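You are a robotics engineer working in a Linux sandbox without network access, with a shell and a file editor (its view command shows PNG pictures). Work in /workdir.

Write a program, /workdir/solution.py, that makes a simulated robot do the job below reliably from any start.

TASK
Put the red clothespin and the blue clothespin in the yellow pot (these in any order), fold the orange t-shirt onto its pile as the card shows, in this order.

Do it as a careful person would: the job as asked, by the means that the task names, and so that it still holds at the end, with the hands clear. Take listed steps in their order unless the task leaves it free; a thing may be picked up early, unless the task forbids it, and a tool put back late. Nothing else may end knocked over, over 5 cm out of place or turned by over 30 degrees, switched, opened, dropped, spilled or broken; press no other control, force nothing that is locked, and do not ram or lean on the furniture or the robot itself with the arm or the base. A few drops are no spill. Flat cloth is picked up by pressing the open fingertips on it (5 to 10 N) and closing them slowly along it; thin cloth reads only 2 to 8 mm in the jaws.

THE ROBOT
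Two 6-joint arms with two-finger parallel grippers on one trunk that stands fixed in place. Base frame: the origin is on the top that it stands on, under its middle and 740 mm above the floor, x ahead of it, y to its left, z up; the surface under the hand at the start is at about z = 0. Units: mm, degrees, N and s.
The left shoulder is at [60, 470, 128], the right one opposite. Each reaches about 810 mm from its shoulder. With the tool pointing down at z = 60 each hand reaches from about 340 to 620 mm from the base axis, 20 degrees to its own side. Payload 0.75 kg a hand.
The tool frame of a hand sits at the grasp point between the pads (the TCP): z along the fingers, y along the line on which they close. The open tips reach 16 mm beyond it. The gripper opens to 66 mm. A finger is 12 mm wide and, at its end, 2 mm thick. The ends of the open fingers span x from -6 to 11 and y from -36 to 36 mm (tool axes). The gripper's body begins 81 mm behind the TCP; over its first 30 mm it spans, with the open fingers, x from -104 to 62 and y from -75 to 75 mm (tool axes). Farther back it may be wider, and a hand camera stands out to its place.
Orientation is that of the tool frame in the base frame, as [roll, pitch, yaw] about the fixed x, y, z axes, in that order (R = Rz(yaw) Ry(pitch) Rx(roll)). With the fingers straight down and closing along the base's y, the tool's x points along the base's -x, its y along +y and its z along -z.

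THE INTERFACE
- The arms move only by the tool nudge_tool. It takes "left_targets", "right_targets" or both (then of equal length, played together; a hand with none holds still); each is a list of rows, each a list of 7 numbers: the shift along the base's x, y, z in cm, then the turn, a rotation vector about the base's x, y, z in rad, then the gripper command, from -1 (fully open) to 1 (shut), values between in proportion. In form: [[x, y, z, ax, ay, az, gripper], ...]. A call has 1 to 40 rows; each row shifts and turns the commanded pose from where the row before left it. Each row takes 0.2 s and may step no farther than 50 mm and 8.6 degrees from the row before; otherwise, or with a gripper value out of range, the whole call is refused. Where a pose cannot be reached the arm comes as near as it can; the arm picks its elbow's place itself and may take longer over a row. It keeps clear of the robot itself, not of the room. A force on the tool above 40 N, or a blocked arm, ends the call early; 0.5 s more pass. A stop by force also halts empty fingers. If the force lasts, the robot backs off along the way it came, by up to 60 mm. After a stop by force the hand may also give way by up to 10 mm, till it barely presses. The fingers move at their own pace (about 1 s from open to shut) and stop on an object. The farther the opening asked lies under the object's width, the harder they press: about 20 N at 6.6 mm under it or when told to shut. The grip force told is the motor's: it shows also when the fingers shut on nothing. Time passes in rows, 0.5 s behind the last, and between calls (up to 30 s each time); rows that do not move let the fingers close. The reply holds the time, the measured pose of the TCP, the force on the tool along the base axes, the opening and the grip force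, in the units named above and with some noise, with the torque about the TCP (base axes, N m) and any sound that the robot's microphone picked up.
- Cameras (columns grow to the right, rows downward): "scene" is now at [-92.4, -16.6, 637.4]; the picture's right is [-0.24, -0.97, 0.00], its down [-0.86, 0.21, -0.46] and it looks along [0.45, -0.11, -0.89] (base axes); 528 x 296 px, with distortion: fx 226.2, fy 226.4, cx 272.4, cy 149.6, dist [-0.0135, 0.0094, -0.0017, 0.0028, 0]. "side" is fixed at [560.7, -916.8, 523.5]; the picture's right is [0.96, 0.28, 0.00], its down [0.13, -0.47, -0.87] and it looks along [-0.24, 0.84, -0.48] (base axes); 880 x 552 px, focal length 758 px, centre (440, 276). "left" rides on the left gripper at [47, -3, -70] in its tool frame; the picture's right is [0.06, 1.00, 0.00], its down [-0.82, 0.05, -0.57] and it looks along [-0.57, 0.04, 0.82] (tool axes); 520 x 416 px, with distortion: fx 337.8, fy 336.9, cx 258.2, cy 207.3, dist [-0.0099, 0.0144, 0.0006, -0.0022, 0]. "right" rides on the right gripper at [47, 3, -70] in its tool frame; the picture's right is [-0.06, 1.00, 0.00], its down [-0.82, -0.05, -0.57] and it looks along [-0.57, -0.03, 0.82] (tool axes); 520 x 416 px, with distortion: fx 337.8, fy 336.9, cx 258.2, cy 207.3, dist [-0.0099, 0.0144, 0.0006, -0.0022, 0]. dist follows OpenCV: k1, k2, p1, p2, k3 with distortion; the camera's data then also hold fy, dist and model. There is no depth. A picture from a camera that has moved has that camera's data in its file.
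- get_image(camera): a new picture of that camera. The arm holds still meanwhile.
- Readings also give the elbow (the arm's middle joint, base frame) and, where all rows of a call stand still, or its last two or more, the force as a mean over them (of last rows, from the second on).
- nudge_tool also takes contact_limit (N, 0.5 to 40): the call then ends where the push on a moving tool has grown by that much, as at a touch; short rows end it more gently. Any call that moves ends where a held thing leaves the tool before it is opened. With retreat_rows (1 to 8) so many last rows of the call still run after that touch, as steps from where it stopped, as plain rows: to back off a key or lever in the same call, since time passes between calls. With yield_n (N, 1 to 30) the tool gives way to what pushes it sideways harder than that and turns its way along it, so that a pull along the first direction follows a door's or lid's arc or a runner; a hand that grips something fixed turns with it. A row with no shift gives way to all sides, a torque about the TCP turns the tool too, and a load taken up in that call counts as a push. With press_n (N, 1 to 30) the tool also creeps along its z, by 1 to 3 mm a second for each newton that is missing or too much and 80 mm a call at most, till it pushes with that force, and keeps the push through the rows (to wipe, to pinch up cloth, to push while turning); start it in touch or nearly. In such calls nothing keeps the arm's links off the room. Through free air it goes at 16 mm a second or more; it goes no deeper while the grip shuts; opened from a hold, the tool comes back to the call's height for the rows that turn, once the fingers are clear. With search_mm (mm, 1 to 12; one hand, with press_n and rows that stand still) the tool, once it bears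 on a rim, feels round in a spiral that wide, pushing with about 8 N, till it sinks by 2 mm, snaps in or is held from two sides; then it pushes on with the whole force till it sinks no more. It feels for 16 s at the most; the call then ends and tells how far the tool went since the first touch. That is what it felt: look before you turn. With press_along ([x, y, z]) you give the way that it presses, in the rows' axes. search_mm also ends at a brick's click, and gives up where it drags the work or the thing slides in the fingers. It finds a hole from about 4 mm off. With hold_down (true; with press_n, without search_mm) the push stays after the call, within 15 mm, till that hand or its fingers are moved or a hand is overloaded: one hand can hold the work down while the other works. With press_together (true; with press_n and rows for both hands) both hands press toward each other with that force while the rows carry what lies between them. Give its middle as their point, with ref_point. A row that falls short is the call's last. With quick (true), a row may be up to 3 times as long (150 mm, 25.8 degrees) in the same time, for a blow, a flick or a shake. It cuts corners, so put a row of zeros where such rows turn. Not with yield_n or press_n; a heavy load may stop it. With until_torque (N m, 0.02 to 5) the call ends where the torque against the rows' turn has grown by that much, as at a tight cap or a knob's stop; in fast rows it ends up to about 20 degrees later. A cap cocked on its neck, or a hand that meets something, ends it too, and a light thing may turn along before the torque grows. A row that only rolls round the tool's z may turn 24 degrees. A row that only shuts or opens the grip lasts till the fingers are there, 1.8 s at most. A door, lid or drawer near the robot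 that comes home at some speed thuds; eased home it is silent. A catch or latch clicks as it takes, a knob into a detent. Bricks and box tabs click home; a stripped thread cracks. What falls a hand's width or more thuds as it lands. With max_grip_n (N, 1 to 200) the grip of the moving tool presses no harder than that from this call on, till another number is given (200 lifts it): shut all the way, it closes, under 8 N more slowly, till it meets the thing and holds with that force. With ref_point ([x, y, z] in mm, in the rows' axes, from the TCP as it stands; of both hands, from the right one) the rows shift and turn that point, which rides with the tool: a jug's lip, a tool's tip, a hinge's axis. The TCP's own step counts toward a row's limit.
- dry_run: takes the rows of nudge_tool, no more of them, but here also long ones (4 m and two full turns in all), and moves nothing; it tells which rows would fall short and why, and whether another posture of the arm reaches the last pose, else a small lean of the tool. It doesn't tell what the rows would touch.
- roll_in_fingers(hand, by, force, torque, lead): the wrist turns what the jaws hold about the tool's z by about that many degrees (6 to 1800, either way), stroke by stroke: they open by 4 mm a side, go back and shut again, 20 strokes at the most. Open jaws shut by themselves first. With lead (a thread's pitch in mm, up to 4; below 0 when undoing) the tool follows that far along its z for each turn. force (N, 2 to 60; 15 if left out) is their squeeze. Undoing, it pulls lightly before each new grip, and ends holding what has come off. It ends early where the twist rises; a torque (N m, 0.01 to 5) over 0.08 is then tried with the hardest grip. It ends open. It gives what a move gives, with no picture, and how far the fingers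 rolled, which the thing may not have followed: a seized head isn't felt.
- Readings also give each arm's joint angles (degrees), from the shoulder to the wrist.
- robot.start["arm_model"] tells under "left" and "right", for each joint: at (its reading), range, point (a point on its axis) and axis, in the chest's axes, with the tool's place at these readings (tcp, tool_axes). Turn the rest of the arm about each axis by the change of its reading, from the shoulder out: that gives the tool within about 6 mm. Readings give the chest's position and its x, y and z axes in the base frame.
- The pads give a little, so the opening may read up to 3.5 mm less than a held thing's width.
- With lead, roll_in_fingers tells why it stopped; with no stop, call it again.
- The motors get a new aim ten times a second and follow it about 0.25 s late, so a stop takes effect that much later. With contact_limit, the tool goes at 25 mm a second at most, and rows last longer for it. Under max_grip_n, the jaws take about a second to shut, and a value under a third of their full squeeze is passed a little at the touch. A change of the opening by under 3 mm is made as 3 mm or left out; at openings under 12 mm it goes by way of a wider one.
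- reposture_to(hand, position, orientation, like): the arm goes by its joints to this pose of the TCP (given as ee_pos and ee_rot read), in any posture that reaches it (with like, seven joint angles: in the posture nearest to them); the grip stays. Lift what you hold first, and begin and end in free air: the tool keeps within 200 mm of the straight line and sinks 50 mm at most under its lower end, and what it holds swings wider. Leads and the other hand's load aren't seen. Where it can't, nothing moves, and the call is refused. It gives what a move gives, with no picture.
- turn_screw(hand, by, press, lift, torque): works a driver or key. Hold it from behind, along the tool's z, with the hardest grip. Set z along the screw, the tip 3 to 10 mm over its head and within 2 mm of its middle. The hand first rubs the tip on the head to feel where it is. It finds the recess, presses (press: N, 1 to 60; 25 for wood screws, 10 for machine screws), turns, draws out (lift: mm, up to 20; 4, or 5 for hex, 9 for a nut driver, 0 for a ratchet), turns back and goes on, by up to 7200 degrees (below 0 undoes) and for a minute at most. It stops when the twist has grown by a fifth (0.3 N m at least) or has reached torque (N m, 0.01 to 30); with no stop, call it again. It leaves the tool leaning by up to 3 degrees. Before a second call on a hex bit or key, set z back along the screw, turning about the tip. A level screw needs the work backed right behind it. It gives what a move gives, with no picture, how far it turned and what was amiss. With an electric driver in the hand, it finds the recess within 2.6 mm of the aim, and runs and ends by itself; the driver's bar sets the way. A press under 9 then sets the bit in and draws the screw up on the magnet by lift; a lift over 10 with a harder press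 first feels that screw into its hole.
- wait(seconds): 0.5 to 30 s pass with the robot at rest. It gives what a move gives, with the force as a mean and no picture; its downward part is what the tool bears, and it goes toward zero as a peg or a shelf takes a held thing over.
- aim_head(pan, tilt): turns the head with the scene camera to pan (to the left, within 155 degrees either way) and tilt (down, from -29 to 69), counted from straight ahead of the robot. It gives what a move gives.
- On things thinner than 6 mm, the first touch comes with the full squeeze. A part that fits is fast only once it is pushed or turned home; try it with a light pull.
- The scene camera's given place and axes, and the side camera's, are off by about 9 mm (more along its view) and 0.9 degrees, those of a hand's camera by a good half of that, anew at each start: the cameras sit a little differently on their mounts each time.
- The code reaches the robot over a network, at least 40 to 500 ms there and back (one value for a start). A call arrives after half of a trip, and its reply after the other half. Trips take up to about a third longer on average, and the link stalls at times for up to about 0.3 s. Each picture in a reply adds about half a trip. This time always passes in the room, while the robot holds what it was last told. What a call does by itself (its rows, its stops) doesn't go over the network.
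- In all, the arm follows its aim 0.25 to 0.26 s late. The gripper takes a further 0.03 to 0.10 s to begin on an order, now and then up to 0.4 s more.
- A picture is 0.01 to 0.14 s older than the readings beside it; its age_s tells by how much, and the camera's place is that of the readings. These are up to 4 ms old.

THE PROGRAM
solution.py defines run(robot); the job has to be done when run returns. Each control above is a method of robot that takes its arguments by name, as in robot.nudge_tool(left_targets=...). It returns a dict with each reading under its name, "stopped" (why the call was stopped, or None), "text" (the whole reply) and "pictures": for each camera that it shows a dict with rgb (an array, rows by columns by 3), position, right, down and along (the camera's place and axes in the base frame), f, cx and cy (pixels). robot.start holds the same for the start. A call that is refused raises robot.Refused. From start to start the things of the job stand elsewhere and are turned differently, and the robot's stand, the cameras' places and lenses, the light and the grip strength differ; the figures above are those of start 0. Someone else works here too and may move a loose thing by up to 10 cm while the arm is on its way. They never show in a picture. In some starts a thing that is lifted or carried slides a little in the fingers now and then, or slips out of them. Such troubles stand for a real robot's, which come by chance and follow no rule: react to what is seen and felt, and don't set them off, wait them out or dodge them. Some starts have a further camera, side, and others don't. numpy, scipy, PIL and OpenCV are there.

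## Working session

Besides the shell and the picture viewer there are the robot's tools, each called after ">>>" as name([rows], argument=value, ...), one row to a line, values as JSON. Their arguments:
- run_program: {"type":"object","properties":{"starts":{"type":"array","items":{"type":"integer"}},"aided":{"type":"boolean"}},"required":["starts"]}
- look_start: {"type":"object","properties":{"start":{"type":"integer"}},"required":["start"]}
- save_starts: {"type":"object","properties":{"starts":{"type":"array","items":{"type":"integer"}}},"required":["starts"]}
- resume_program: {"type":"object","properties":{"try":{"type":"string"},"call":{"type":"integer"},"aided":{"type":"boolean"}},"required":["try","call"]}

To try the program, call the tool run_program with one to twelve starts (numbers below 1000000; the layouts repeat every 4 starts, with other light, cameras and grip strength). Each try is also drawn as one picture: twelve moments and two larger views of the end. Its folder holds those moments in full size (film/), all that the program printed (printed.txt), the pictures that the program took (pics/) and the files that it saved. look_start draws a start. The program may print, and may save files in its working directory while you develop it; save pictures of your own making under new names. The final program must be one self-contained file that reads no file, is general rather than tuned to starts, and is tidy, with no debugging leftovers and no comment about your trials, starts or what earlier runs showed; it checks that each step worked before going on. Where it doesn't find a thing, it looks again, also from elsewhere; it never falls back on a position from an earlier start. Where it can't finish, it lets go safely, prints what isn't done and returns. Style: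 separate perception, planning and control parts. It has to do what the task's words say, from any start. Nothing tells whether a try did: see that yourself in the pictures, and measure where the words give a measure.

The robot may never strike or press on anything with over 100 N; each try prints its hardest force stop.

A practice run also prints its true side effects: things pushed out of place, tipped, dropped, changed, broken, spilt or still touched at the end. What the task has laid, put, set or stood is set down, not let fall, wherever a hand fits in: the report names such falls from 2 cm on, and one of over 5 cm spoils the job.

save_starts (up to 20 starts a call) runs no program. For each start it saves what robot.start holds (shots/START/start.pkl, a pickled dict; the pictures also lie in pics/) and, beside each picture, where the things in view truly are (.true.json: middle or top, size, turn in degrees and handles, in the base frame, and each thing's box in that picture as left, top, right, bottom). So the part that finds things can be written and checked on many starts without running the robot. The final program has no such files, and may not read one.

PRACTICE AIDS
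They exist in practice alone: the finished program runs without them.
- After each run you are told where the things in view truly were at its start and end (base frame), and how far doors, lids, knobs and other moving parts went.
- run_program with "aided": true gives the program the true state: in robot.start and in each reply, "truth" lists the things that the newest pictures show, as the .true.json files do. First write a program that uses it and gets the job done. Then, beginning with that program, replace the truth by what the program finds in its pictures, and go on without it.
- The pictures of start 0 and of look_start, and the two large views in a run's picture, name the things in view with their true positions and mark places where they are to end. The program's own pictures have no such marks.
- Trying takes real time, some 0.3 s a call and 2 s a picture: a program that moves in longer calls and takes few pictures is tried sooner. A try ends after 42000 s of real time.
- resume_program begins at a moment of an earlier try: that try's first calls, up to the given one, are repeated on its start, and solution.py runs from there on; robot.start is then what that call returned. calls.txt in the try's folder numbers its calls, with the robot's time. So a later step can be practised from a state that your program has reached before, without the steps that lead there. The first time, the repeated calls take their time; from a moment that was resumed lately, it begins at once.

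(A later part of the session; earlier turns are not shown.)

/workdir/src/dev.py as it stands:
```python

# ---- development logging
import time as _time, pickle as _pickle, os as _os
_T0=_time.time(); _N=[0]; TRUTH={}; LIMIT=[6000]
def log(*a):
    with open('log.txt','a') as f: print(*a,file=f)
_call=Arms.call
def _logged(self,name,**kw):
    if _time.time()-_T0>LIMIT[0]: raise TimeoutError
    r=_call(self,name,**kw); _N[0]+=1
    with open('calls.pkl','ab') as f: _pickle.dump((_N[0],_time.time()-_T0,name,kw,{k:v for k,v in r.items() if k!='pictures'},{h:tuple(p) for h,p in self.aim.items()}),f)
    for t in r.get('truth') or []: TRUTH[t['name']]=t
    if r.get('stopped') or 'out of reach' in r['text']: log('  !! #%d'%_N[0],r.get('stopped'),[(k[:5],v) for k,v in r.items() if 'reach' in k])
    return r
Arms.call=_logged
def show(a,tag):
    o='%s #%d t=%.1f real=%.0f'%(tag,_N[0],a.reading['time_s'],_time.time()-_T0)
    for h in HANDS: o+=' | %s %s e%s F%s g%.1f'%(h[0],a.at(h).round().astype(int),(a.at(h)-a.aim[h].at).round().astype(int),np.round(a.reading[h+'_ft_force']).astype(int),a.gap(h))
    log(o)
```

```bash
cd /workdir && cat p/4control.py && cat p/dev.py && cat p/1geometry.py
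```

```text
# ================================================================ control

ROW_TIME = .2
SAG = .02       # by how much a hand hangs below its command, for each millimetre of reach
MIRROR = np.diag([1., -1., 1.])


class Arms:
    """Both arms and the head; keeps track of the commanded poses."""

    def __init__(self, robot):
        self.robot = robot
        self.reading = robot.start
        self.axes = np.eye(3)
        self.names = {'left': 'left', 'right': 'right', 'scene': 'scene'}
        self.aim = {hand: Pose(self.at(hand), self.turn(hand), OPENING) for hand in HANDS}

    def mirror(self):
        """Swaps left and right in all that is read and commanded from now on."""
        self.axes = MIRROR @ self.axes
        self.names.update(left=self.names['right'], right=self.names['left'])
        self.aim = {OTHER[hand]: Pose(MIRROR @ at, MIRROR @ turn @ MIRROR, gap)
                    for hand, (at, turn, gap) in self.aim.items()}

    def turn(self, hand):
        angles = self.reading[self.names[hand] + '_ee_rot']
        return self.axes @ Rotation.from_euler('xyz', angles, degrees=True).as_matrix() @ self.axes

    def at(self, hand):
        return self.axes @ self.reading[self.names[hand] + '_ee_pos'] + TIP * self.turn(hand)[:, 2]

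    def gap(self, hand):
        return self.reading[self.names[hand] + '_finger_gap']

    def holds(self, hand, least=EMPTY):
        return self.aim[hand].gap == 0 and self.gap(hand) > least

    def held(self):
        return {hand: self.aim[hand]._replace(at=self.at(hand)) for hand in HANDS}

    def call(self, name, **arguments):
        try:
            reply = getattr(self.robot, name)(**arguments)
        except self.robot.Refused as refusal:
            raise Trouble(f'{name} was refused: {refusal}')
        if 'left_ee_pos' in reply:
            self.reading = reply
        return reply

    def picture(self, camera):
        picture = self.call('get_image', camera=self.names[camera])['pictures'][self.names[camera]]
        return {**picture, **{name: self.axes @ picture[name] for name in ('position', 'right', 'down', 'along')}}

    def aim_head(self, pan=0, tilt=60):
        self.call('aim_head', pan=pan * float(self.axes[1, 1]), tilt=tilt)

    @staticmethod
    def leg(starts, goals, speed, spin):
        """The poses, one row apart, by which the hands reach their goals together."""
        def between(start, goal, part):
            return Pose(start.at + (goal.at - start.at) * part,
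                        spun(twist_between(start.turn, goal.turn) * part) @ start.turn, goal.gap)

        def rows(olds, news):
            most = 1e-3
            for hand in goals:
                old, new = olds[hand], news[hand]
                step = new.at - old.at - TIP * (new.turn - old.turn)[:, 2]
                most = max(most, norm(step) / speed, math.degrees(norm(twist_between(old.turn, new.turn))) / spin)
            return most / ROW_TIME

        fine = 3 * math.ceil(rows(starts, goals))
        path = [starts]
        for part in np.arange(1, fine + 1) / fine:
            poses = {hand: between(starts[hand], goals[hand], part) for hand in goals}
            path.append({hand: unwound(hand, path[-1][hand], pose._replace(turn=reaching(hand, pose.at, pose.turn)))
                         for hand, pose in poses.items()})
        spent = np.cumsum([0] + [rows(old, new) for old, new in zip(path, path[1:])])
        count = math.ceil(spent[-1])
        places = np.interp(np.arange(1, count + 1) / count, spent / spent[-1], range(fine + 1))
        return [{hand: between(path[index][hand], path[index + 1][hand], place - index) for hand in goals}
                for place, index in zip(places, np.minimum(places.astype(int), fine - 1))]

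    def move(self, ways, speed=240., spin=42., **options):
        """Moves through lists of poses, in which a None keeps that value; raises if it is cut short."""
        if speed > 240 or spin > 42:
            options['quick'] = True
        poses = [{hand: self.aim[hand] for hand in ways}]
        for index in range(max(map(len, ways.values()))):
            goals = {hand: Pose(*(old if new is None else new for old, new in
                                  zip(poses[-1][hand], way[index] if index < len(way) else Pose())))
                     for hand, way in ways.items()}
            poses += self.leg(poses[-1], goals, speed, spin)
        for first in range(1, len(poses), 40):
            self.play(poses[first:first + 40], options)

    def play(self, poses, options):
        targets = {}
        for hand in poses[0]:
            track = [self.aim[hand]] + [pose[hand] for pose in poses]
            targets[self.names[hand] + '_targets'] = [
                [*(self.axes @ (new.at - old.at - TIP * (new.turn - old.turn)[:, 2]) / 10).tolist(),
                 *twist_between(self.axes @ old.turn, self.axes @ new.turn).tolist(),
                 float(np.clip(1 - 2 * new.gap / OPENING, -1, 1))]
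                for old, new in zip(track, track[1:])]
        reply = self.call('nudge_tool', **targets, **options)
        fault = reply['stopped'] or ('a pose was out of reach' if 'out of reach' in reply['text'] else None)
        for hand, pose in poses[-1].items():
            self.aim[hand] = Pose(self.at(hand), self.turn(hand), pose.gap) if fault or 'press_n' in options else pose
        if fault:
            raise Trouble(fault)

    def settle(self, goals, within=3.):
        """Takes out what the soft joints leave between the fingertips and their goals."""
        misses = {hand: goal - self.at(hand) for hand, goal in goals.items()}
        ways = {hand: [Pose(self.aim[hand].at + np.clip(miss, -25, 25))]
                for hand, miss in misses.items() if np.abs(miss).max() > within}
        if ways:
            self.move(ways)

    def park(self, hands=HANDS):
        """Opens the fingers, rises clear of the top's things and goes out of sight."""
        ways = {}
        for hand in hands:
            at = self.aim[hand].at
            pulled_in = 60 if norm(at - SHOULDER[hand]) > 560 else 0
            ways[hand] = [Pose(point(at[:2] - pulled_in * outward(hand, at), max(at[2], 140))), parked(hand)]
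        self.move(ways, speed=300, spin=70, max_grip_n=200)

    def try_pinch(self, grasps, tries):
        """Presses the open fingertips on cloth and shuts them; tries again where they get too little."""
        press = {'press_n': 7., 'press_along': [0, 0, -1]}
        for attempt in range(tries):
            if attempt:
                self.move({hand: [Pose(gap=grasp.gap - 10)] for hand, grasp in grasps.items()})
            self.move({hand: [stance(hand, grasp.at, z, grasp.yaw, grasp.lean, grasp.gap)
                              for z in (grasp.height + (40 if attempt else 110), grasp.height + 30, grasp.height)]
                       for hand, grasp in grasps.items()}, spin=60)
            self.settle({hand: point(grasp.at, grasp.height) for hand, grasp in grasps.items()})
            for _ in range(3):
                self.move({hand: [Pose()] * 5 for hand in grasps}, **press)
                if all(self.at(hand)[2] < grasp.height - 10 for hand, grasp in grasps.items()):
                    break
            self.move({hand: [Pose(gap=0)] for hand in grasps}, **press)
            grasps = {hand: grasp._replace(at=grasp.at + grasp.deeper, gap=min(grasp.gap + 10, OPENING),
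                                           firm=max(grasp.firm - 1.2, FIRM))
                      for hand, grasp in grasps.items() if not self.holds(hand, grasp.firm)}
            if not grasps:
                return True
            press['press_n'] += 1.5
        return False

    def pinch(self, grasps):
        if not self.try_pinch(grasps, 3):
            raise Trouble('the fingers found no cloth')

    def grab(self, hand, grasp):
        """Takes the upper folds of a heap; where it is too low for that, pinches it."""
        self.move({hand: [stance(hand, grasp.at, grasp.height + z, grasp.yaw, gap=grasp.gap) for z in (130, 0)]
                         + [Pose(gap=0)]}, spin=60)
        if not self.holds(hand, FIRM):
            self.pinch({hand: grasp})

    def carry(self, ways, **options):
        self.move(ways, **options)
        if not all(map(self.holds, ways)):
            raise Trouble('what was held slipped out')

    def let_go(self, hands, gap=30., aside=np.zeros(3)):
        """Opens a little, draws the fingers out from the cloth and parks."""
        self.move({hand: [Pose(gap=gap), Pose(self.aim[hand].at + aside),
                          Pose(self.aim[hand].at + aside + 25 * UP - 70 * self.aim[hand].turn[:, 2])] for hand in hands})
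        self.park(hands)

    def set_down(self, y):
        """Lays what the hands still hold on the top, around a y."""
        holding = [hand for hand in HANDS if self.holds(hand)]
        idle = [hand for hand in HANDS if hand not in holding]
        if idle:
            self.let_go(idle, OPENING)
        if holding:
            ways = {}
            for hand in holding:
                xy = np.array([220., y + (90. if len(holding) == 2 else 30.) * SIDE[hand]])
                yaw = heading(outward(hand, xy))
                ways[hand] = [Pose(self.aim[hand].at + 60 * UP), stance(hand, xy, 130, yaw), stance(hand, xy, 40, yaw)]
            self.move(ways, speed=180)
            self.let_go(holding)

    def feel_top(self, hand):
        """Lets the fingertips sink till they rest on the top; returns the height that they read there."""
        for _ in range(6):
            before = self.at(hand)[2]
            self.move({hand: [Pose()] * 6}, press_n=7., press_along=[0, 0, -1])
            height = self.at(hand)[2]
            if height < -4 or before - 2 < height < 16:
                return max(height, -2.)
        raise Trouble('the fingers do not get down to the top')

    def push(self, hand, touches, clearance):
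        """Slides a thing along the top with the open fingers' ends, leaned so that they meet it low down."""
        def pose(touch, back, height):
            at, inward = touch
            return stance(hand, at - back * inward, height, yaw + wrap(heading(inward) - yaw, 180), 32 * inward, OPENING)

        (first, inward), last = touches[0], touches[-1]
        yaw = yaw_for(hand, first, turned(inward))
        self.move({hand: [pose(touches[0], 45, height) for height in (140, 20)]}, spin=60)
        z = self.feel_top(hand) + clearance + SAG * norm(first - SHOULDER[hand][:2])
        self.move({hand: [pose(touches[0], 45, z + 8), pose(touches[0], 25, z)] + [pose(touch, 0, z) for touch in touches]},
                  speed=105)
        self.move({hand: [pose(last, 25, z + 8), pose(last, 40, 150)]})
        self.park([hand])

    def set_pin(self, hand, spot, height):
        """Lowers a held pin to the height at which it was gripped, and lets go."""
        self.settle({hand: point(spot, 62)}, 1.5)
        self.carry({hand: [Pose(self.aim[hand].at + (height + 12 - self.at(hand)[2]) * UP)]}, speed=100)
        self.settle({hand: point(spot, height + 6)}, 2)
        self.move({hand: [Pose(gap=self.gap(hand) + 9), Pose(self.aim[hand].at + 80 * UP)]})
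        self.park([hand])




# ---- development logging
import time as _time, pickle as _pickle, functools as _ft
_T0=_time.time(); _N=[0]; TRUTH={}; LIMIT=[5400]; LOCAL=[False]; _A=[None]
class Stop(Exception): pass
def fmt(x):
    if isinstance(x,np.ndarray): return 'mask%d'%area(x) if x.dtype==bool else str(np.round(x).astype(int).tolist()).replace(' ','')
    if isinstance(x,Fit): return 'fit %d o%s up%d s%.3f'%(x.score,fmt(x.frame.origin),heading(x.frame.up),x.frame.scale)
    if isinstance(x,Box): return 'box(%s %d %dx%d)'%(fmt(x.middle),heading(x.axis),x.length,x.width)
    if isinstance(x,Grasp): return 'G(%s y%d g%d)'%(fmt(x.at),x.yaw,x.gap)
    if isinstance(x,dict): return '{'+' '.join('%s:%s'%(k[0],fmt(v)) for k,v in x.items())+'}'
    if isinstance(x,(tuple,list)): return '('+' '.join(map(fmt,x))+')'
    if isinstance(x,(float,np.floating)): return '%.0f'%x
    return str(x)[:40]
def log(*a):
    with open('log.txt','a') as f: print('#%d t%.0f r%d'%(_N[0],_A[0].reading['time_s'],(_time.time()-_T0)/60),*[x if isinstance(x,str) else fmt(x) for x in a],file=f)
_call=Arms.call
def _logged(self,name,**kw):
    _A[0]=self; LOCAL[0]='setbox' in vars(type(self.robot))
    if _time.time()-_T0>LIMIT[0]: raise Stop
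    r=_call(self,name,**kw); _N[0]+=1
    with open('calls.pkl','ab') as f: _pickle.dump((_N[0],_time.time()-_T0,name,kw,{k:v for k,v in r.items() if k!='pictures'},{h:tuple(p) for h,p in self.aim.items()}),f)
    for t in r.get('truth') or []: TRUTH[t['name']]=t
    if r.get('stopped') or 'out of reach' in r['text']: log('  !!',str(r.get('stopped')),str([(k[:5],v) for k,v in r.items() if 'reach' in k]),hands())
    return r
Arms.call=_logged
def hands():
    a=_A[0]; return ' | '.join('%s %s e%s L%d g%.1f'%(h[0],fmt(a.at(h)),fmt(a.at(h)-a.aim[h].at+1e-9),math.degrees(math.acos(min(1,-a.turn(h)[2,2]))),a.gap(h)) for h in HANDS if norm(a.at(h)-parked(h).at)>40)
def snap(*cams):
    a=_A[0]
    if LOCAL[0]: return
    for c in cams:
        if c!='side' or 'side' in a.robot.start['pictures']: a.call('get_image',camera=a.names.get(c,c))
def truth():
    t=TRUTH.get('orange t-shirt')
    return '' if not t else 'T%s open %.2f top %d'%(fmt(np.array(t['own_corners']+[t['neck']])[:,:2]),t['lies_open'],t['top_z'])
def safely(f,*a,**k):
    try: f(*a,**k)
    except Stop: raise
    except Exception as e: log('HOOK',repr(e))
def watch(owner,name,after=None,before=None):
    old=getattr(owner,name) if owner else globals()[name]
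    def new(*a,**k):
        if before: safely(before,*a,**k)
        r=old(*a,**k)
        if after: safely(after,r,*a,**k)
        return r
    setattr(owner,name,new) if owner else globals().__setitem__(name,new)
watch(None,'fit_shirt',lambda r,m:log(r,m,truth()))
watch(Scene,'wrinkles',lambda r,*a:log('wrinkles %.1f'%r))
watch(None,'diagonal_drape',lambda r,l,*a:a and log('span',a,r.span,truth()))
watch(Landmarks,'track',lambda r,l,m,f,*a:log('track',r.origin,'%.1f'%heading(r.up),'neck',r.place(0,416),truth()))
watch(Scene,'way_into_pot',lambda r,s,c,h,p,q:log('way',r,s.pot(),h,[np.array(TRUTH[n]['centre']) for n in ('pot',c+' clothespin') if n in TRUTH]))
watch(Arms,'carry',lambda r,a,w,**k:snap('side') if len(w)>1 else 0)
watch(None,'lies_flat',lambda r,f,m:log('flat',r,[f.frame.local(p.at[:2]) for p in m.values()],'%.1f %.1f %.1f %.1f'%(f.seen('hem',1,(156,0)),f.seen('side',1),f.seen('sleeve',1),f.seen('shoulder',1))))
watch(Scene,'shows_print',lambda r,*a:log('print',r))
watch(None,'fit_camera',lambda r,p,t,q:log('camera',r[0],len(t),'res %.1f'%np.abs(View(p,*r).pixels(t)-q).mean()))
watch(Scene,'hanging_length',lambda r,*a:log('hang',r,hands(),truth()))
watch(Arms,'try_pinch',lambda r,a,g,n:(log('pinched',r,hands()),snap(*g)),lambda a,g,n:log('pinch',g))
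watch(Arms,'push',lambda r,a,*p:log('push',p[0],p[1][0][0],heading(p[1][0][1]),p[1][-1][0],heading(p[1][-1][1])))
watch(Arms,'let_go',None,lambda a,h,*r:log('let go',hands()))
watch(Job,'fold',lambda r,*a:snap('side'))
watch(Job,'track_pile',lambda r,j:log('pile',j.pile,[np.array(TRUTH[n]['centre'][:2]+[TRUTH[n]['yaw']-90]) for n in TRUTH if 'folded' in n]))
watch(None,'strip_misses',lambda r,m,f:log('strip',np.array(list(r.values()))[:,[0,4,7,10,14]],f.origin,heading(f.up),truth()))
watch(None,'packet_faults',lambda r,m,f,p:log('packet',r,[edges_at(m,f,u=u)[0] for u in (-62,0,62)],truth()))
watch(Job,'pick_pin',lambda r,j,h,c,p,z:log('pin',c,p,r,hands()))
watch(Scene,'in_pot',lambda r,s,c:log('in pot',c,r,[np.array(TRUTH[n]['centre']) for n in ('pot',c+' clothespin') if n in TRUTH]))
watch(Job,'recover',None,lambda j:(log('RECOVER',hands()),j.lays or LIMIT.__setitem__(0,min(LIMIT[0],7200))))
REDO=False
def _stop(j):
    if j.lays and not REDO: raise Stop
watch(Job,'fold_up',None,_stop)
watch(None,'lay_faults',lambda r,m,p:(log('on pile',r,box_of(m).facing(p.axis),p,truth()),snap('side')))
watch(None,'drawing_miss',lambda r,m,p,h,g,a:log('draw',h,r,'goal',g,'at',a))
watch(Job,'slide_pile',lambda r,j,g:snap('side'))
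def extend(t): LIMIT[0]=max(LIMIT[0],t)
watch(Job,'lay_by_side',None,lambda *a:extend(6600))
watch(Job,'fold',None,lambda *a:extend(8400))
watch(Job,'lay_on_pile',None,lambda *a:extend(9000))
def print(*a,_p=print,**k):
    if 'file' in k: return _p(*a,**k)
    log('>>',*a)
_put=Job.put_pin
Job.put_pin=lambda j,*a: None if LOCAL[0] else _put(j,*a)
_run=run
def run(robot):
    try: _run(robot)
    except Stop: log('TIME')
    except Exception:
        import traceback; log('CRASH',traceback.format_exc())
"""Puts the two clothespins in the pot, then folds the orange t-shirt onto its pile.

The shirt is unfolded by hanging it from its tips, laid out face down between pot and pile, and
folded as on the card. Only one hand reaches the pile, so the pile is slid to where both hands can
lay the folded shirt on it, and slid back afterwards. Units: mm, degrees and N, in the base frame.
"""
import math
from collections import namedtuple

import cv2
import numpy as np
from scipy.optimize import least_squares
from scipy.spatial import cKDTree
from scipy.spatial.transform import Rotation


class Trouble(Exception):
    """A step that did not work."""


# ================================================================ geometry

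UP = np.array([0., 0., 1.])
AHEAD, LEFT = np.eye(2)


def norm(vector):
    return float(np.linalg.norm(vector))


def unit(vector):
    return np.asarray(vector, float) / max(norm(vector), 1e-9)


def heading(vector):
    return math.degrees(math.atan2(vector[1], vector[0]))


def compass(degrees):
    return np.array([math.cos(math.radians(degrees)), math.sin(math.radians(degrees))])


def turned(vector):
    """A level direction, turned a quarter to the left."""
    return np.array([-vector[1], vector[0]])


def wrap(degrees, period=360.):
    return (degrees + period / 2) % period - period / 2


def point(xy, z):
    return np.array([xy[0], xy[1], z], float)


def spun(vector):
    """The matrix of a rotation vector."""
    return cv2.Rodrigues(np.asarray(vector, float))[0]


def twist_between(first, second):
    return Rotation.from_matrix(second @ first.T).as_rotvec()


class Frame(namedtuple('Frame', 'origin up scale', defaults=(1.,))):
    """A shirt's own axes on the top: v runs along up from the hem's middle, u to the left of it."""

    @property
    def across(self):
        return turned(self.up)

    def way(self, *uv):
        return np.reshape(uv, (-1, 2)).squeeze() @ np.array([self.across, self.up])

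    def place(self, *uv):
        return self.origin + self.scale * self.way(*uv)

    def local(self, points):
        return (points - self.origin) @ np.array([self.across, self.up]).T / self.scale


class Line(namedtuple('Line', 'at normal')):
    def depth(self, points):
        return (points - self.at) @ self.normal

    def mirrored(self, points):
        return points - 2 * np.multiply.outer(self.depth(points), self.normal)

    def mirrored_ways(self, ways):
        return self.mirrored(self.at + ways) - self.at


class Box(namedtuple('Box', 'middle axis length width')):
    def corners(self):
        return np.array([self.middle + along * self.axis * self.length / 2 + across * turned(self.axis) * self.width / 2
                         for along, across in ((1, 1), (1, -1), (-1, -1), (-1, 1))])

    def beyond(self, points):
        """How far points lie outside the box; below zero inside it."""
        local = np.abs((points - self.middle) @ np.array([self.axis, turned(self.axis)]).T)
        return (local - [self.length / 2, self.width / 2]).max(-1)

    def facing(self, way):
        """The same box, described by the axis nearest to a direction."""
        if abs(self.axis @ way) < abs(turned(self.axis) @ way):
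            return Box(self.middle, turned(self.axis), self.width, self.length).facing(way)
        return self._replace(axis=self.axis * math.copysign(1, self.axis @ way))
```

```bash
cd /workdir && cat p/2perception.py
```

```text
# ================================================================ perception

CELL = 2.
GRID = np.array([-80., -660.]) + CELL * np.stack(np.mgrid[:350, :660], -1)
COLOURS = {'orange': (11, 35, .36), 'yellow': (37, 68, .4), 'red': (-20, 10, .36),
           'blue': (195, 245, .28), 'green': (80, 175, .09)}    # hue from, hue to, least saturation
PIN_HEIGHT, POT_HEIGHT, PILE_HEIGHT = 17., 40., 42.
RIM_WIDTH = 8.

# Half of the spread shirt's outline as (u, v): each part with the corner at which it ends.
HALF_OUTLINE = (('hem', (156, 0)), ('side', (157, 247)), ('armpit', (194, 238)), ('cuff', (248, 315)),
                ('sleeve', (146, 382)), ('shoulder', (52, 425)), ('neck', (0, 416)))
TELLING = {'hem': .6, 'side': .6, 'armpit': 2., 'cuff': 1.6, 'sleeve': 1.2, 'shoulder': 1., 'neck': 1.4}
SHIRT_LENGTH = 425.
CHEST_PRINT = (0., 308.)


class View:
    """One picture with its camera's geometry."""

    def __init__(self, picture, shift=(0., 0., 0.), twist=np.eye(3)):
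        self.rgb = np.asarray(picture['rgb'])
        self.eye = np.asarray(picture['position'], float) + shift
        self.axes = twist @ np.column_stack([picture[name] for name in ('right', 'down', 'along')])
        self.lens = np.array([[picture['f'], 0, picture['cx']],
                              [0, picture.get('fy', picture['f']), picture['cy']], [0, 0, 1.]])
        self.dist = np.asarray(picture.get('dist', np.zeros(5)), float)

    def pixels(self, points):
        local = (np.asarray(points, float) - self.eye) @ self.axes
        x, y = np.moveaxis(np.clip(local[..., :2] / np.maximum(local[..., 2:], 1e-3), -2.5, 2.5), -1, 0)
        k1, k2, p1, p2, k3 = self.dist
        r2 = x * x + y * y
        radial = 1 + r2 * (k1 + r2 * (k2 + r2 * k3))
        bent = np.stack([x * radial + 2 * p1 * x * y + p2 * (r2 + 2 * x * x),
                         y * radial + p1 * (r2 + 2 * y * y) + 2 * p2 * x * y], -1)
        return bent * np.diag(self.lens)[:2] + self.lens[:2, 2]

    def sample(self, image, points):
        return cv2.remap(image, self.pixels(points).astype(np.float32), None, cv2.INTER_LINEAR)

    def table_white(self):
        """The colour of the bare top, by which a picture's cast is taken out."""
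        colours = self.sample(self.rgb, np.insert(GRID[70:240:2, 80:-80:2], 2, 0, -1)).reshape(-1, 3).astype(float)
        pale = colours[(np.ptp(colours, axis=1) < .3 * colours.max(1)) & (colours.min(1) > 60)]
        if len(pale) < 50:
            return np.full(3, 200.)
        return np.median(pale[pale.sum(1) >= np.median(pale.sum(1))], 0)


class Sheet:
    """A picture redrawn on a plane, true to scale for things in that plane."""

    def __init__(self, view, white, points):
        rgb = view.sample((view.rgb / white).astype(np.float32), points)
        hue, self.saturation, self.value = cv2.split(cv2.cvtColor(rgb, cv2.COLOR_RGB2HSV))
        self.hue = wrap(hue - 120) + 120

    def mask(self, colour, strength=1.):
        first, last, least = COLOURS[colour]
        return (self.hue > first) & (self.hue < last) & (self.saturation > least * strength) & (self.value > .12)


def grown(mask, by):
    size = 2 * int(round(abs(by) / CELL)) + 1
    change = cv2.dilate if by > 0 else cv2.erode
    return change(mask.astype(np.uint8), cv2.getStructuringElement(cv2.MORPH_ELLIPSE, (size, size))) > 0


def patches(mask):
    """The largest connected parts of a mask, largest first."""
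    count, labels, stats, _ = cv2.connectedComponentsWithStats(mask.astype(np.uint8))
    return [labels == 1 + index for index in np.argsort(-stats[1:count, cv2.CC_STAT_AREA])[:6]]


def area(mask):
    return mask.sum() * CELL ** 2


def solid(mask, least):
    """The largest patch of a mask without specks and holes, or None if it is under an area."""
    for patch in patches(grown(grown(grown(mask, -2), 4), -2))[:1]:
        rim = cv2.findContours(patch.astype(np.uint8), cv2.RETR_EXTERNAL, cv2.CHAIN_APPROX_SIMPLE)[0]
        whole = cv2.fillPoly(np.zeros(patch.shape, np.uint8), rim, 1) > 0
        if area(whole) > least:
            return whole
    return None


def drawn(polygon):
    cells = np.round((polygon - GRID[0, 0]) / CELL).astype(np.int32)[:, ::-1]
    return cv2.fillPoly(np.zeros(GRID.shape[:2], np.uint8), [cells], 1) > 0


def hull(mask):
    """The convex shape around a mask's largest patch and the patches near it."""
    points = GRID[grown(grown(mask, -2), 2)]
    near = points[np.linalg.norm(points - GRID[patches(mask)[0]].mean(0), axis=1) < 120]
    return drawn(cv2.convexHull(near.astype(np.float32))[:, 0])


def rim_of(mask):
    """The points of a patch's outline with their outward directions."""
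    rim = max(cv2.findContours(mask.astype(np.uint8), cv2.RETR_EXTERNAL, cv2.CHAIN_APPROX_NONE)[0], key=len)
    columns, rows = rim[::2, 0].T
    slope = np.stack(np.gradient(cv2.GaussianBlur(mask.astype(np.float32), (0, 0), 2.)), -1)[rows, columns]
    normals = -slope / np.maximum(np.linalg.norm(slope, axis=1, keepdims=True), 1e-6)
    return GRID[rows, columns] + normals * CELL / 2, normals


def box_of(mask):
    """The box along a patch's straight sides; round corners and small bumps do not count."""
    points, normals = rim_of(mask)
    angles = np.degrees(np.arctan2(normals[:, 1], normals[:, 0]))
    angle = max(range(90), key=lambda tried: np.sum(np.abs(wrap(angles - tried, 90)) < 10))
    for _ in range(3):
        ways = np.array([compass(angle + quarter) for quarter in (0, 90, 180, 270)])
        sides = [points[normals @ way > .9] if np.sum(normals @ way > .9) > 3 else points for way in ways]
        reach = [np.percentile(side @ way, 60) for side, way in zip(sides, ways)]
        moments = np.zeros(2)
        for side, way, far in zip(sides, ways, reach):
            near = side[np.abs(side @ way - far) < 7]
            if len(near) > 3:
                along, out = (near - near.mean(0)) @ turned(way), (near - near.mean(0)) @ way
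                moments += along @ along, -along @ out
        angle += heading(moments)
    middle = ways[0] * (reach[0] - reach[2]) / 2 + ways[1] * (reach[1] - reach[3]) / 2
    return Box(middle, ways[0], reach[0] + reach[2], reach[1] + reach[3])


def shirt_model(step=6.):
    """Points along the spread shirt's outline, their outward directions, their parts, and the polygon."""
    points, normals, parts = [], [], []
    corners = np.array([(0, 0)] + [corner for _, corner in HALF_OUTLINE], float)
    for side in (1, -1):
        for (part, _), start, end in zip(HALF_OUTLINE, corners, corners[1:]):
            count = round(norm(end - start) / step)
            points += [(start + (end - start) * (index + .5) / count) * (side, 1) for index in range(count)]
            normals += [-turned(unit(end - start)) * (side, 1)] * count
            parts += [(part, side)] * count
    return np.array(points), np.array(normals), parts, np.vstack([corners, corners[-2:0:-1] * (-1, 1)])


MODEL_POINTS, MODEL_NORMALS, MODEL_PARTS, MODEL_POLYGON = shirt_model()
MODEL_WEIGHTS = np.array([TELLING[part] for part, _ in MODEL_PARTS])


def likely_frames(points, normals, crease, count=16, cell=10., size=140):
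    """Lets each pair of like-facing points of picture and model vote for where the shirt lies."""
    corner = points.mean(0) - cell * size / 2
    middle = np.array([0., SHIRT_LENGTH / 2])
    middles = corner + cell * (np.stack(np.mgrid[:size, :size], -1) + .5)
    found = []
    for angle in range(0, 360, 4):
        frame = Frame(np.zeros(2), compass(angle))
        seen, modelled = np.nonzero(normals @ frame.way(MODEL_NORMALS).T > .96)
        cells = ((points[seen] - frame.way(MODEL_POINTS - middle)[modelled] - corner) / cell).astype(int)
        votes = np.bincount(np.clip(cells, 0, size - 1) @ (size, 1), MODEL_WEIGHTS[modelled], size * size)
        votes = cv2.GaussianBlur(votes.reshape(size, size), (3, 3), .7)
        votes[crease.depth(middles) < (90 if abs(frame.up @ crease.normal) < .24 else -15)] = 0
        for _ in range(2):
            row, column = np.unravel_index(votes.argmax(), votes.shape)
            found.append((votes[row, column], frame._replace(origin=middles[row, column] - frame.way(middle))))
            votes[max(row - 4, 0):row + 5, max(column - 4, 0):column + 5] = 0
    frames = []
    for _, frame in sorted(found, key=lambda entry: -entry[0]):
        if not any(frame.up @ kept.up > .985 and norm(frame.place(middle) - kept.place(middle)) < 40 for kept in frames):
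            frames.append(frame)
        if len(frames) == count:
            break
    return frames


def straight_edge(points, normals, outward):
    """The line along the longest straight piece of an outline that faces about outward."""
    facing = points[normals @ outward > .8]
    if len(facing) < 8:
        raise Trouble('no straight edge is seen')

    def along(angle):
        depths = facing @ compass(angle)
        near = np.abs(depths - depths[:, None]) < 4
        return facing[near[near.sum(1).argmax()]]

    piece = max((along(heading(outward) + change) for change in range(-20, 21, 2)), key=len)
    normal = np.linalg.eigh(np.cov(piece.T))[1][:, 0]
    return Line(piece.mean(0), normal * math.copysign(1, -normal @ outward))


class Outline:
    """Points with their outward directions, onto which a frame's marks can be drawn."""

    def __init__(self, points, normals):
        self.points = points
        self.tree = cKDTree(np.hstack([points, normals * 16]))

    def snapped(self, start, marks, mark_normals, reaches, stiffness):
        """The best frame near a first guess, and by how much each mark misses. Stiffness: of turn and scale."""
        frame = start
        for reach in reaches:
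            placed, ways = frame.place(marks), frame.way(mark_normals)
            misses, nearest = self.tree.query(np.hstack([placed, ways * 16]))
            weights = np.maximum(1 - (misses / reach) ** 2, 0)[:, None]
            middle = placed.mean(0)
            levers = (placed - middle) / 200
            effects = weights * np.column_stack([ways, np.sum(levers * ways[:, ::-1] * (1, -1), 1), np.sum(levers * ways, 1)])
            offsets = np.sum((self.points[nearest] - placed) * ways * weights, 1)
            strayed = 200 * np.array([start.across @ frame.up, frame.scale - start.scale])
            *shift, turn, growth = np.linalg.solve(effects.T @ effects + np.diag([.3, .3, *stiffness]),
                                                   effects.T @ offsets - (0, 0, *(strayed * stiffness)))
            frame = Frame(np.zeros(2), unit(frame.up + frame.across * turn / 200), frame.scale + growth / 200)
            frame = frame._replace(origin=middle + shift - frame.place(marks.mean(0)))
        return frame, misses


class Fit(namedtuple('Fit', 'frame crease score found')):
    """The shirt as a flat model whose part before the crease is folded over; found marks its outline's points."""

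    def place(self, u, v):
        at = self.frame.place(u, v)
        return at if self.crease.depth(at) > 0 else self.crease.mirrored(at)

    def way(self, u, v, way):
        way = self.frame.way(way)
        return way if self.crease.depth(self.frame.place(u, v)) > 0 else self.crease.mirrored_ways(way)

    def seen(self, part, side, near=None):
        """The share of a part of the outline that was found; of all of it, or of what is near a point (u, v)."""
        chosen = np.array([name == (part, side) for name in MODEL_PARTS])
        if near is not None:
            chosen &= np.linalg.norm(MODEL_POINTS - near, axis=1) < 90
        return self.found[chosen].mean()

    def overlap(self, u, v):
        """How deep a point lies within the part on the crease's other side; below zero clear of it."""
        twin = self.frame.local(self.crease.mirrored(self.frame.place(u, v)))
        return cv2.pointPolygonTest(MODEL_POLYGON.astype(np.float32), tuple(twin.tolist()), True)


def fit_shirt(mask):
    """Lays the model on a patch, as a shirt comes to lie that is drawn toward the robot by two points."""
    points, normals = rim_of(mask)
    crease = straight_edge(points, normals, -AHEAD)
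    free = (crease.depth(points) > 14) | (normals @ crease.normal > -.7)
    points = np.vstack([points[free], crease.mirrored(points[free])])
    normals = np.vstack([normals[free], crease.mirrored_ways(normals[free])])
    outline, beyond, wide = Outline(points, normals), crease.depth(GRID) > 0, grown(mask, 10)

    def refined(guess):
        frame, misses = outline.snapped(guess, MODEL_POINTS, MODEL_NORMALS, (22, 18, 15, 13, 11, 10, 10, 10), (.1, 4))
        polygon = frame.place(MODEL_POLYGON)
        covered = drawn(polygon) | drawn(crease.mirrored(polygon))
        amiss = area(mask & beyond & ~grown(covered, 10)) / 30 + area(covered & beyond & ~wide) / 60
        return Fit(frame, crease, 6 * MODEL_WEIGHTS @ np.maximum(1 - (misses / 14) ** 2, 0) - amiss, misses < 14)

    return max(map(refined, likely_frames(points, normals, crease)), key=lambda fit: fit.score)


def lasting_part(u, v):
    """The near fold and the collar of a shirt, which the later folds leave as they are."""
    return (u < -40) & (v > 30) | (u < 70) & (v > 385)


class Landmarks:
    """A patch's outline, or a part of it, in a frame's own axes; by it the frame is found again."""

    def __init__(self, mask, frame, part=None):
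        points, normals = rim_of(mask)
        kept = part(*frame.local(points).T) if part else slice(None)
        self.marks = frame.local(points[kept])
        self.normals = normals[kept] @ np.array([frame.across, frame.up]).T

    def track(self, mask, frame, from_v=-np.inf):
        """Where the frame has been dragged to, by the marks beyond some v."""
        kept = self.marks[:, 1] > from_v
        return Outline(*rim_of(mask)).snapped(frame, self.marks[kept], self.normals[kept],
                                              (40, 32, 25, 18, 14, 11, 9, 9), (.5, 1e3))[0]

    def follow(self, mask, up):
        """Where the frame has gone with the whole patch, however far, if it points about along up."""
        return self.track(mask, Frame(rim_of(mask)[0].mean(0) - Frame(0, up).way(self.marks.mean(0)), up))


def tip_of(mask, merit):
    """The point of a patch's outline with most merit, and the direction from there into the cloth."""
    points, _ = rim_of(mask)
    tip = points[np.argmax(merit(points))]
    cloth = GRID[mask]
    return tip, unit(cloth[np.linalg.norm(cloth - tip, axis=1) < 45].mean(0) - tip)


def edges_at(mask, frame, u=None, v=None):
    """The least and greatest u that a patch covers at some v, or the other way round."""
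    us, vs = frame.local(GRID[mask]).T
    line = vs[np.abs(us - u) < 5] if v is None else us[np.abs(vs - v) < 5]
    if not len(line):
        raise Trouble('the t-shirt is no longer where it was laid')
    return line.min(), line.max()


class Scene:
    """What one picture shows on the top."""

    def __init__(self, view, edge=None):
        self.view = view
        self.white = view.table_white()
        self.plans = {}
        self.edge = edge or self.front_edge()
        self.top = (GRID[..., 0] > -10) & (GRID[..., 0] < self.edge + 25) & (np.abs(GRID[..., 1]) < 610)

    def plan(self, z):
        if z not in self.plans:
            self.plans[z] = Sheet(self.view, self.white, np.insert(GRID, 2, z, -1))
        return self.plans[z]

    def footprint(self, colour, *heights):
        """What has a colour at all these heights; so the sides of a thick thing do not widen it."""
        return np.all([self.top] + [self.plan(z).mask(colour) for z in heights], 0)

    def front_edge(self):
        """How far ahead the top ends."""
        bare = (self.plan(0).saturation < .09) & (self.plan(0).value > .6)
        share = bare[:, np.abs(GRID[0, :, 1]) < 280].mean(1)
        rows = np.flatnonzero(GRID[:, 0, 0] > 380)[:-5]
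        drops = [share[row - 5:row].mean() - share[row:row + 5].mean() for row in rows]
        return float(GRID[rows[np.argmax(drops)], 0, 0])

    def pot(self):
        masks = [self.footprint('yellow', z) for z in (4, POT_HEIGHT - 2)]
        if any(solid(mask, 1500) is None for mask in masks):
            return None
        mask = solid(hull(masks[0]) & hull(masks[1]), 4000)
        return None if mask is None else box_of(mask)

    def way_into_pot(self, colour, held, pin, pot):
        """In a hand's picture, the level way from the held pin's middle to the pot's; None if one is not seen.

        Both are cut off by the picture's near edge, so they are measured from their far ends."""
        axes, middles = np.array([pot.axis, turned(pot.axis)]), []
        for shade, z, box, within in (('yellow', POT_HEIGHT, pot, 125), (colour, held[2] + PIN_HEIGHT - 2, pin, 60)):
            near = np.linalg.norm(GRID - held[:2], axis=-1) < within
            along, across = axes @ GRID[self.footprint(shade, z) & near].T
            if len(along) < 20 or shade == 'yellow' and abs(np.ptp(across) - pot.width) > 25:
                return None
            middles.append((np.sort(along)[-3] - box.length / 2, np.percentile(across, (.5, 99.5)).mean()))
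        return np.subtract(*middles) @ axes

    def in_pot(self, colour):
        """In a picture from above, whether a pin lies in the pot and clear of its rim. Glare may pale it there."""
        pot = self.pot()
        if pot is None:
            return False
        beyond = pot.beyond(GRID)
        found = self.plan(POT_HEIGHT - 2).mask(colour, np.where(beyond < -RIM_WIDTH, .5, 1.)) & (beyond < 20)
        return area(found) > 250 and np.percentile(beyond[found], 99) < -RIM_WIDTH

    def pile(self, least=20000):
        mask = solid(self.footprint('green', PILE_HEIGHT - 14, PILE_HEIGHT - 4), least)
        return None if mask is None else box_of(mask).facing(AHEAD)

    def shirt_on_pile(self):
        return self.shirt(PILE_HEIGHT + 7, PILE_HEIGHT + 25)

    def pin(self, colour, z=PIN_HEIGHT / 2, within=True):
        mask = self.footprint(colour, z) & within
        for other in ('orange', 'green'):
            large = solid(self.footprint(other, z), 9000)
            if large is not None:
                mask &= ~grown(large, 12 if other == 'orange' else 24)
        for patch in patches(grown(mask, 4)):
            if 350 < area(patch & mask) < 3200:
                points = GRID[patch & mask]
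                axis = np.linalg.eigh(np.cov(points.T))[1][:, 1]
                along, across = ((points - points.mean(0)) @ way for way in (axis, turned(axis)))
                if 45 < np.ptp(along) < 110 and np.ptp(across) < 42:
                    middle = points.mean(0) + axis * (along.min() + along.max()) / 2
                    return Box(middle, axis, np.ptp(along), np.ptp(across))
        return None

    def shirt(self, *heights):
        return solid(self.footprint('orange', *heights), 6000)

    def shows_print(self, frame):
        chest = np.linalg.norm(GRID - frame.place(CHEST_PRINT), axis=-1) < 32
        return area(chest & ~self.plan(4).mask('orange')) > 400

    def wrinkles(self, frame):
        """How dark, in percent, the darkest streaks on the shirt's back are."""
        u, v = np.moveaxis(frame.local(GRID), -1, 0)
        cloth = grown(self.plan(4).mask('orange'), -6).astype(np.float32)
        light = np.log(self.plan(4).value + .02) * cloth
        fine, coarse = (cv2.GaussianBlur(light, (0, 0), size) / (cv2.GaussianBlur(cloth, (0, 0), size) + 1e-4)
                        for size in (2., 9.))
        back = (cloth > 0) & (u > -95) & (u < 130) & (v > 40) & (v < 350)
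        return 100 * np.percentile((coarse - fine)[back], 99) if back.any() else 100.

    def hanging_length(self, held):
        """How far the shirt hangs down from a point."""
        way = unit(held[:2] - self.view.eye[:2])
        drop, aside = np.mgrid[0:held[2]:CELL, -170:170:CELL]
        points = held - drop[..., None] * UP + aside[..., None] * point(turned(way), 0)
        mask = solid(Sheet(self.view, self.white, points).mask('orange'), 1000)
        return 0. if mask is None else float(drop[mask].max())


def find_fingertips(view, at, turn):
    """The pixel of the shut fingers' point, which is darker than its shadow on the top; None if unclear."""
    tip, root = view.pixels([at, at - 36 * turn[:, 2]])
    way = unit(tip - root)
    scale = norm(at - view.eye) / view.lens[0, 0]
    along, across = np.mgrid[-70:60, -60:61] / scale
    pixels = (tip + along[..., None] * way + across[..., None] * turned(way)).astype(np.float32)
    light = cv2.remap((view.rgb / view.table_white()).max(2).astype(np.float32), pixels, None, cv2.INTER_CUBIC)
    dark = light < np.percentile(light[10:50, 35:-35], 20) + .11
    labels = cv2.connectedComponents(dark.astype(np.uint8))[1]
    finger = labels == np.bincount(labels[10:50][dark[10:50]]).argmax()
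    last = np.flatnonzero(finger.any(1))[-1]
    if 25 < last < 125 and finger[last - 8].sum() <= 22 and finger[last - 20].sum() <= 36:
        return pixels[last, int(round(np.nonzero(finger[last - 4:last + 1])[1].mean()))]
    return None


def fit_camera(picture, tips, pixels):
    """The shift and turn of a camera that put the fingertips where they were seen."""
    def camera(change):
        return change[:3], spun(change[3:] / 1000)

    def misses(change):
        seen = (View(picture, *camera(change)).pixels(tips) - pixels).ravel()
        return np.r_[seen / np.sqrt(1 + np.abs(seen) / 2) / 1.2, change[:3] / 8, change[3:] / 14]

    return camera(least_squares(misses, np.zeros(6), x_scale=10).x)
```

```bash
cd /workdir && ls runs | grep 029 | tr '\n' ' '; for s in 62 70 64 63 69; do echo "== $s"; grep -E "draw|on pile|pile |push|let go" runs/029_start$s/log.txt | tail -22 | cut -c1-210; done
```

```text
029_start60 029_start61 029_start62 029_start63 029_start64 029_start65 029_start66 029_start67 029_start68 029_start69 029_start70 029_start71 == 62
#198 t296 r103 let go l [309,-127,28] e[-4,4,-14] L33 g3.1 | r [204,-143,30] e[-8,-6,-8] L16 g3.1
#206 t301 r106 pile box([370,421] -7 209x173) ([369,414,-8] [359,417,-11])
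#212 t318 r107 push left [382,511] -97 [337,236] -108
#213 t318 r107 pile box([306,155] -14 209x173) ([304,152,-16] [295,154,-16])
#231 t345 r124 draw left [-6,1,10] goal [337,211,118] at [329,211,108]
#231 t345 r124 draw right [-4,1,11] goal [305,91,118] at [304,87,107]
#234 t347 r125 draw left [-2,1,0] goal [399,195,70] at [385,197,70]
#234 t347 r125 draw right [13,-3,-2] goal [367,75,70] at [356,77,72]
#237 t348 r126 draw left [-2,1,1] goal [428,187,64] at [414,190,63]
#237 t348 r126 draw right [12,-3,-8] goal [396,67,64] at [393,71,72]
#240 t350 r127 draw left [-3,1,2] goal [428,187,64] at [415,190,62]
#240 t350 r127 draw right [6,-2,-7] goal [396,67,64] at [402,72,71]
#240 t350 r127 let go l [415,190,62] e[-3,0,-14] L45 g3.7 | r [402,72,71] e[-15,11,5] L60 g5.3
#243 t355 r129 on pile (16 23 12) box([303,149] -11 227x184) box([308,155] -14 209x173) T[[221,121],[253,248],[261,245],[222,140],[206,174]] open 0.28 top 79
#244 t355 r129 let go 
#247 t358 r129 pile box([308,155] -14 209x173) ([322,146,-10] [312,150,-12])
#253 t372 r131 push right [285,67] 75 [312,166] 77
#254 t372 r131 pile box([342,264] -17 209x173) ([355,253,-14] [345,256,-15])
#260 t386 r134 push left [314,178] 72 [366,331] 84
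#261 t386 r134 pile box([386,443] -9 209x173) ([396,429,-7] [385,433,-9])
#267 t399 r135 push left [401,532] -99 [395,511] -98
#268 t399 r135 pile box([385,431] -8 209x173) ([395,419,-5] [383,421,-6])
== 70
#137 t248 r73 let go l [224,178,16] e[-4,4,-5] L30 g2.9 | r [214,-171,16] e[-4,-3,-5] L30 g2.4
#150 t268 r80 let go l [248,181,15] e[1,0,-2] L29 g2.5 | r [268,-158,15] e[0,-1,-2] L29 g2.9
#163 t292 r90 let go l [304,-126,26] e[-5,5,-18] L33 g3.8 | r [197,-130,31] e[-2,0,-3] L16 g3.5
#171 t299 r94 pile box([369,417] -7 205x170) ([369,414,-8] [359,417,-11])
#177 t321 r96 push left [381,505] -97 [335,229] -108
#178 t321 r96 pile box([306,147] -14 205x170) ([305,144,-16] [295,145,-16])
#196 t354 r115 draw left [-6,1,10] goal [337,203,118] at [329,203,108]
#196 t354 r115 draw right [0,0,11] goal [306,83,118] at [301,81,107]
#199 t357 r119 draw left [0,0,1] goal [399,187,70] at [386,189,69]
#199 t357 r119 draw right [13,-3,-2] goal [368,67,70] at [361,69,72]
#202 t360 r120 draw left [-1,0,1] goal [428,180,64] at [416,181,63]
#202 t360 r120 draw right [12,-3,-7] goal [397,60,64] at [398,60,71]
#205 t363 r123 draw left [-2,0,1] goal [428,180,64] at [417,181,63]
#205 t363 r123 draw right [6,-1,-7] goal [397,60,64] at [406,62,71]
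#205 t363 r123 let go l [417,181,63] e[-5,0,-12] L45 g5.3 | r [406,62,71] e[-17,9,5] L59 g3.9
#208 t375 r127 on pile (21 24 13) box([307,140] -12 214x188) box([308,147] -14 205x170) T[[219,127],[241,206],[266,217],[219,110],[215,172]] open 0.28 top 77
#209 t375 r127 let go 
#212 t380 r127 pile box([308,147] -14 205x170) ([325,138,-8] [310,143,-10])
#218 t396 r129 push right [286,60] 76 [313,161] 78
#219 t396 r129 pile box([341,259] -18 205x170) ([357,249,-12] [342,253,-14])
#225 t412 r132 push left [312,175] 71 [366,328] 83
#226 t412 r132 pile box([386,435] -13 205x170) ([401,426,-8] [385,431,-9])
== 64
#111 t169 r44 let go l [102,186,11] e[4,4,-5] L0 g2.3 | r [68,-169,10] e[0,-3,-6] L0 g2.1
#128 t203 r56 let go l [237,172,15] e[-5,3,-4] L30 g2.3 | r [201,-179,16] e[-5,-3,-6] L30 g2.4
#141 t224 r64 let go l [238,166,17] e[-1,1,0] L29 g2.6 | r [270,-177,18] e[3,-4,1] L29 g3.1
#154 t245 r72 let go l [300,-145,24] e[-2,3,-22] L39 g3.5 | r [191,-144,31] e[-2,0,-3] L16 g3.4
#162 t250 r74 pile box([299,408] 0 210x174) ([298,400,-2] [288,399,-5])
#168 t270 r75 push left [301,499] -91 [289,220] -99
#169 t270 r75 pile box([278,136] -4 210x174) ([275,132,-6] [265,134,-6])
#182 t293 r89 draw left [-9,1,9] goal [299,196,118] at [293,201,109]
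#182 t293 r89 draw right [-18,1,15] goal [289,72,118] at [285,69,103]
#185 t296 r92 draw left [1,0,1] goal [360,191,70] at [345,193,69]
#185 t296 r92 draw right [5,0,-2] goal [350,67,70] at [329,66,72]
#188 t298 r94 draw left [-1,0,1] goal [390,189,64] at [376,189,63]
#188 t298 r94 draw right [1,0,2] goal [380,65,64] at [362,63,62]
#191 t300 r95 draw left [-1,0,1] goal [390,189,64] at [376,190,63]
#191 t300 r95 draw right [1,0,1] goal [380,65,64] at [362,64,63]
#191 t300 r95 let go l [376,190,63] e[-5,0,-12] L45 g6.0 | r [362,64,63] e[-6,-2,-16] L64 g6.9
#194 t306 r97 on pile (11 15 11) box([270,132] -4 226x185) box([280,135] -4 210x174) T[[195,114],[198,194],[207,201],[205,130],[166,145]] open 0.27 top 77
#196 t306 r97 pile box([280,135] -4 210x174) ([275,132,-6] [265,134,-6])
#202 t322 r99 push right [272,44] 85 [281,146] 86
#203 t322 r99 pile box([290,244] -6 210x174) ([286,240,-8] [276,243,-9])
#209 t337 r101 push left [280,153] 83 [300,317] 90
#210 t337 r101 pile box([300,425] 0 210x174) ([297,417,-2] [286,416,-3])
== 63
#156 t219 r68 let go l [99,197,12] e[1,2,-4] L0 g3.1 | r [71,-157,15] e[3,-3,-1] L0 g2.9
#173 t246 r78 let go l [222,187,17] e[-5,4,-5] L30 g1.9 | r [191,-152,17] e[-3,-6,-6] L30 g3.1
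#186 t264 r85 let go l [232,189,15] e[0,2,-2] L29 g2.2 | r [250,-153,15] e[1,-2,-2] L29 g3.4
#199 t282 r94 let go l [287,-122,24] e[-10,1,-17] L32 g3.1 | r [173,-121,31] e[-4,0,-3] L16 g3.0
#207 t286 r96 pile box([344,463] 3 209x172) ([334,453,3] [324,448,0])
#213 t303 r97 push left [339,554] -87 [332,242] -108
#214 t303 r97 pile box([313,159] -10 209x172) ([308,152,-12] [298,156,-12])
#231 t327 r113 draw left [-15,3,10] goal [340,217,118] at [334,218,108]
#231 t327 r113 draw right [-17,3,18] goal [317,95,118] at [315,92,100]
#234 t329 r115 draw left [0,0,0] goal [403,205,70] at [381,207,70]
#234 t329 r115 draw right [-4,1,0] goal [379,83,70] at [360,83,70]
#237 t330 r117 draw left [-2,0,-1] goal [432,199,64] at [411,200,65]
#237 t330 r117 draw right [-3,1,-6] goal [409,77,64] at [386,81,70]
#240 t331 r118 draw left [-4,1,-1] goal [432,199,64] at [411,200,65]
#240 t331 r118 draw right [-2,0,-1] goal [409,77,64] at [385,81,65]
#240 t331 r118 let go l [411,200,65] e[-5,-2,-8] L45 g5.8 | r [385,81,65] e[0,-1,-11] L69 g4.6
#243 t336 r119 on pile (20 16 10) box([312,169] -7 231x169) box([315,159] -10 209x172) T[[234,141],[260,195],[269,233],[235,147],[202,202]] open 0.26 top 86
#245 t336 r119 pile box([315,159] -10 209x172) ([308,152,-12] [298,156,-12])
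#251 t350 r121 push right [297,70] 79 [320,170] 83
#252 t350 r121 pile box([335,275] -7 209x172) ([326,268,-9] [316,273,-10])
#258 t364 r123 push left [322,185] 82 [347,373] 93
#259 t364 r123 pile box([342,476] 3 209x172) ([330,466,1] [317,461,1])
== 69
#187 t288 r96 let go l [99,183,12] e[1,1,-4] L0 g4.0 | r [76,-155,15] e[8,-3,-1] L0 g3.0
#204 t320 r109 let go l [223,175,16] e[-6,2,-6] L30 g2.3 | r [194,-179,16] e[-4,-4,-5] L30 g2.6
#217 t340 r118 let go l [231,170,13] e[2,2,-4] L29 g2.3 | r [257,-181,14] e[-1,-1,-3] L29 g2.6
#230 t360 r125 let go l [294,-147,30] e[-4,3,-10] L38 g3.3 | r [184,-151,31] e[-2,-3,-3] L16 g3.3
#238 t369 r129 pile box([326,420] -16 212x173) ([318,414,-17] [308,412,-20])
#244 t388 r130 push left [352,507] -107 [278,220] -96
#245 t388 r130 pile box([254,137] -5 212x173) ([250,135,-7] [239,136,-6])
#258 t406 r139 draw left [-13,1,5] goal [277,197,118] at [271,201,113]
#258 t406 r139 draw right [-19,2,13] goal [264,74,118] at [263,72,105]
#261 t408 r140 draw left [-1,0,2] goal [340,191,70] at [322,195,68]
#261 t408 r140 draw right [-1,0,-1] goal [328,67,70] at [306,68,71]
#264 t410 r141 draw left [1,0,0] goal [370,188,64] at [349,191,64]
#264 t410 r141 draw right [-3,0,0] goal [358,64,64] at [335,65,64]
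#267 t411 r142 draw left [1,0,0] goal [370,188,64] at [350,191,64]
#267 t411 r142 draw right [-3,0,3] goal [358,64,64] at [334,66,61]
#267 t411 r142 let go l [350,191,64] e[-8,1,-7] L45 g6.3 | r [334,66,61] e[0,-1,-15] L55 g5.9
#270 t417 r143 on pile (9 13 8) box([251,142] -8 227x180) box([256,137] -5 212x173) T[[167,125],[196,192],[212,219],[185,127],[148,165]] open 0.27 top 79
#272 t417 r143 pile box([256,137] -5 212x173) ([250,135,-7] [239,136,-6])
#278 t432 r145 push right [247,47] 84 [257,174] 78
#279 t432 r145 pile box([285,269] -14 212x173) ([278,264,-16] [268,267,-16])
#285 t447 r147 push left [263,181] 75 [302,333] 74
#286 t447 r147 pile box([337,426] -21 212x173) ([328,420,-23] [318,418,-23])
```

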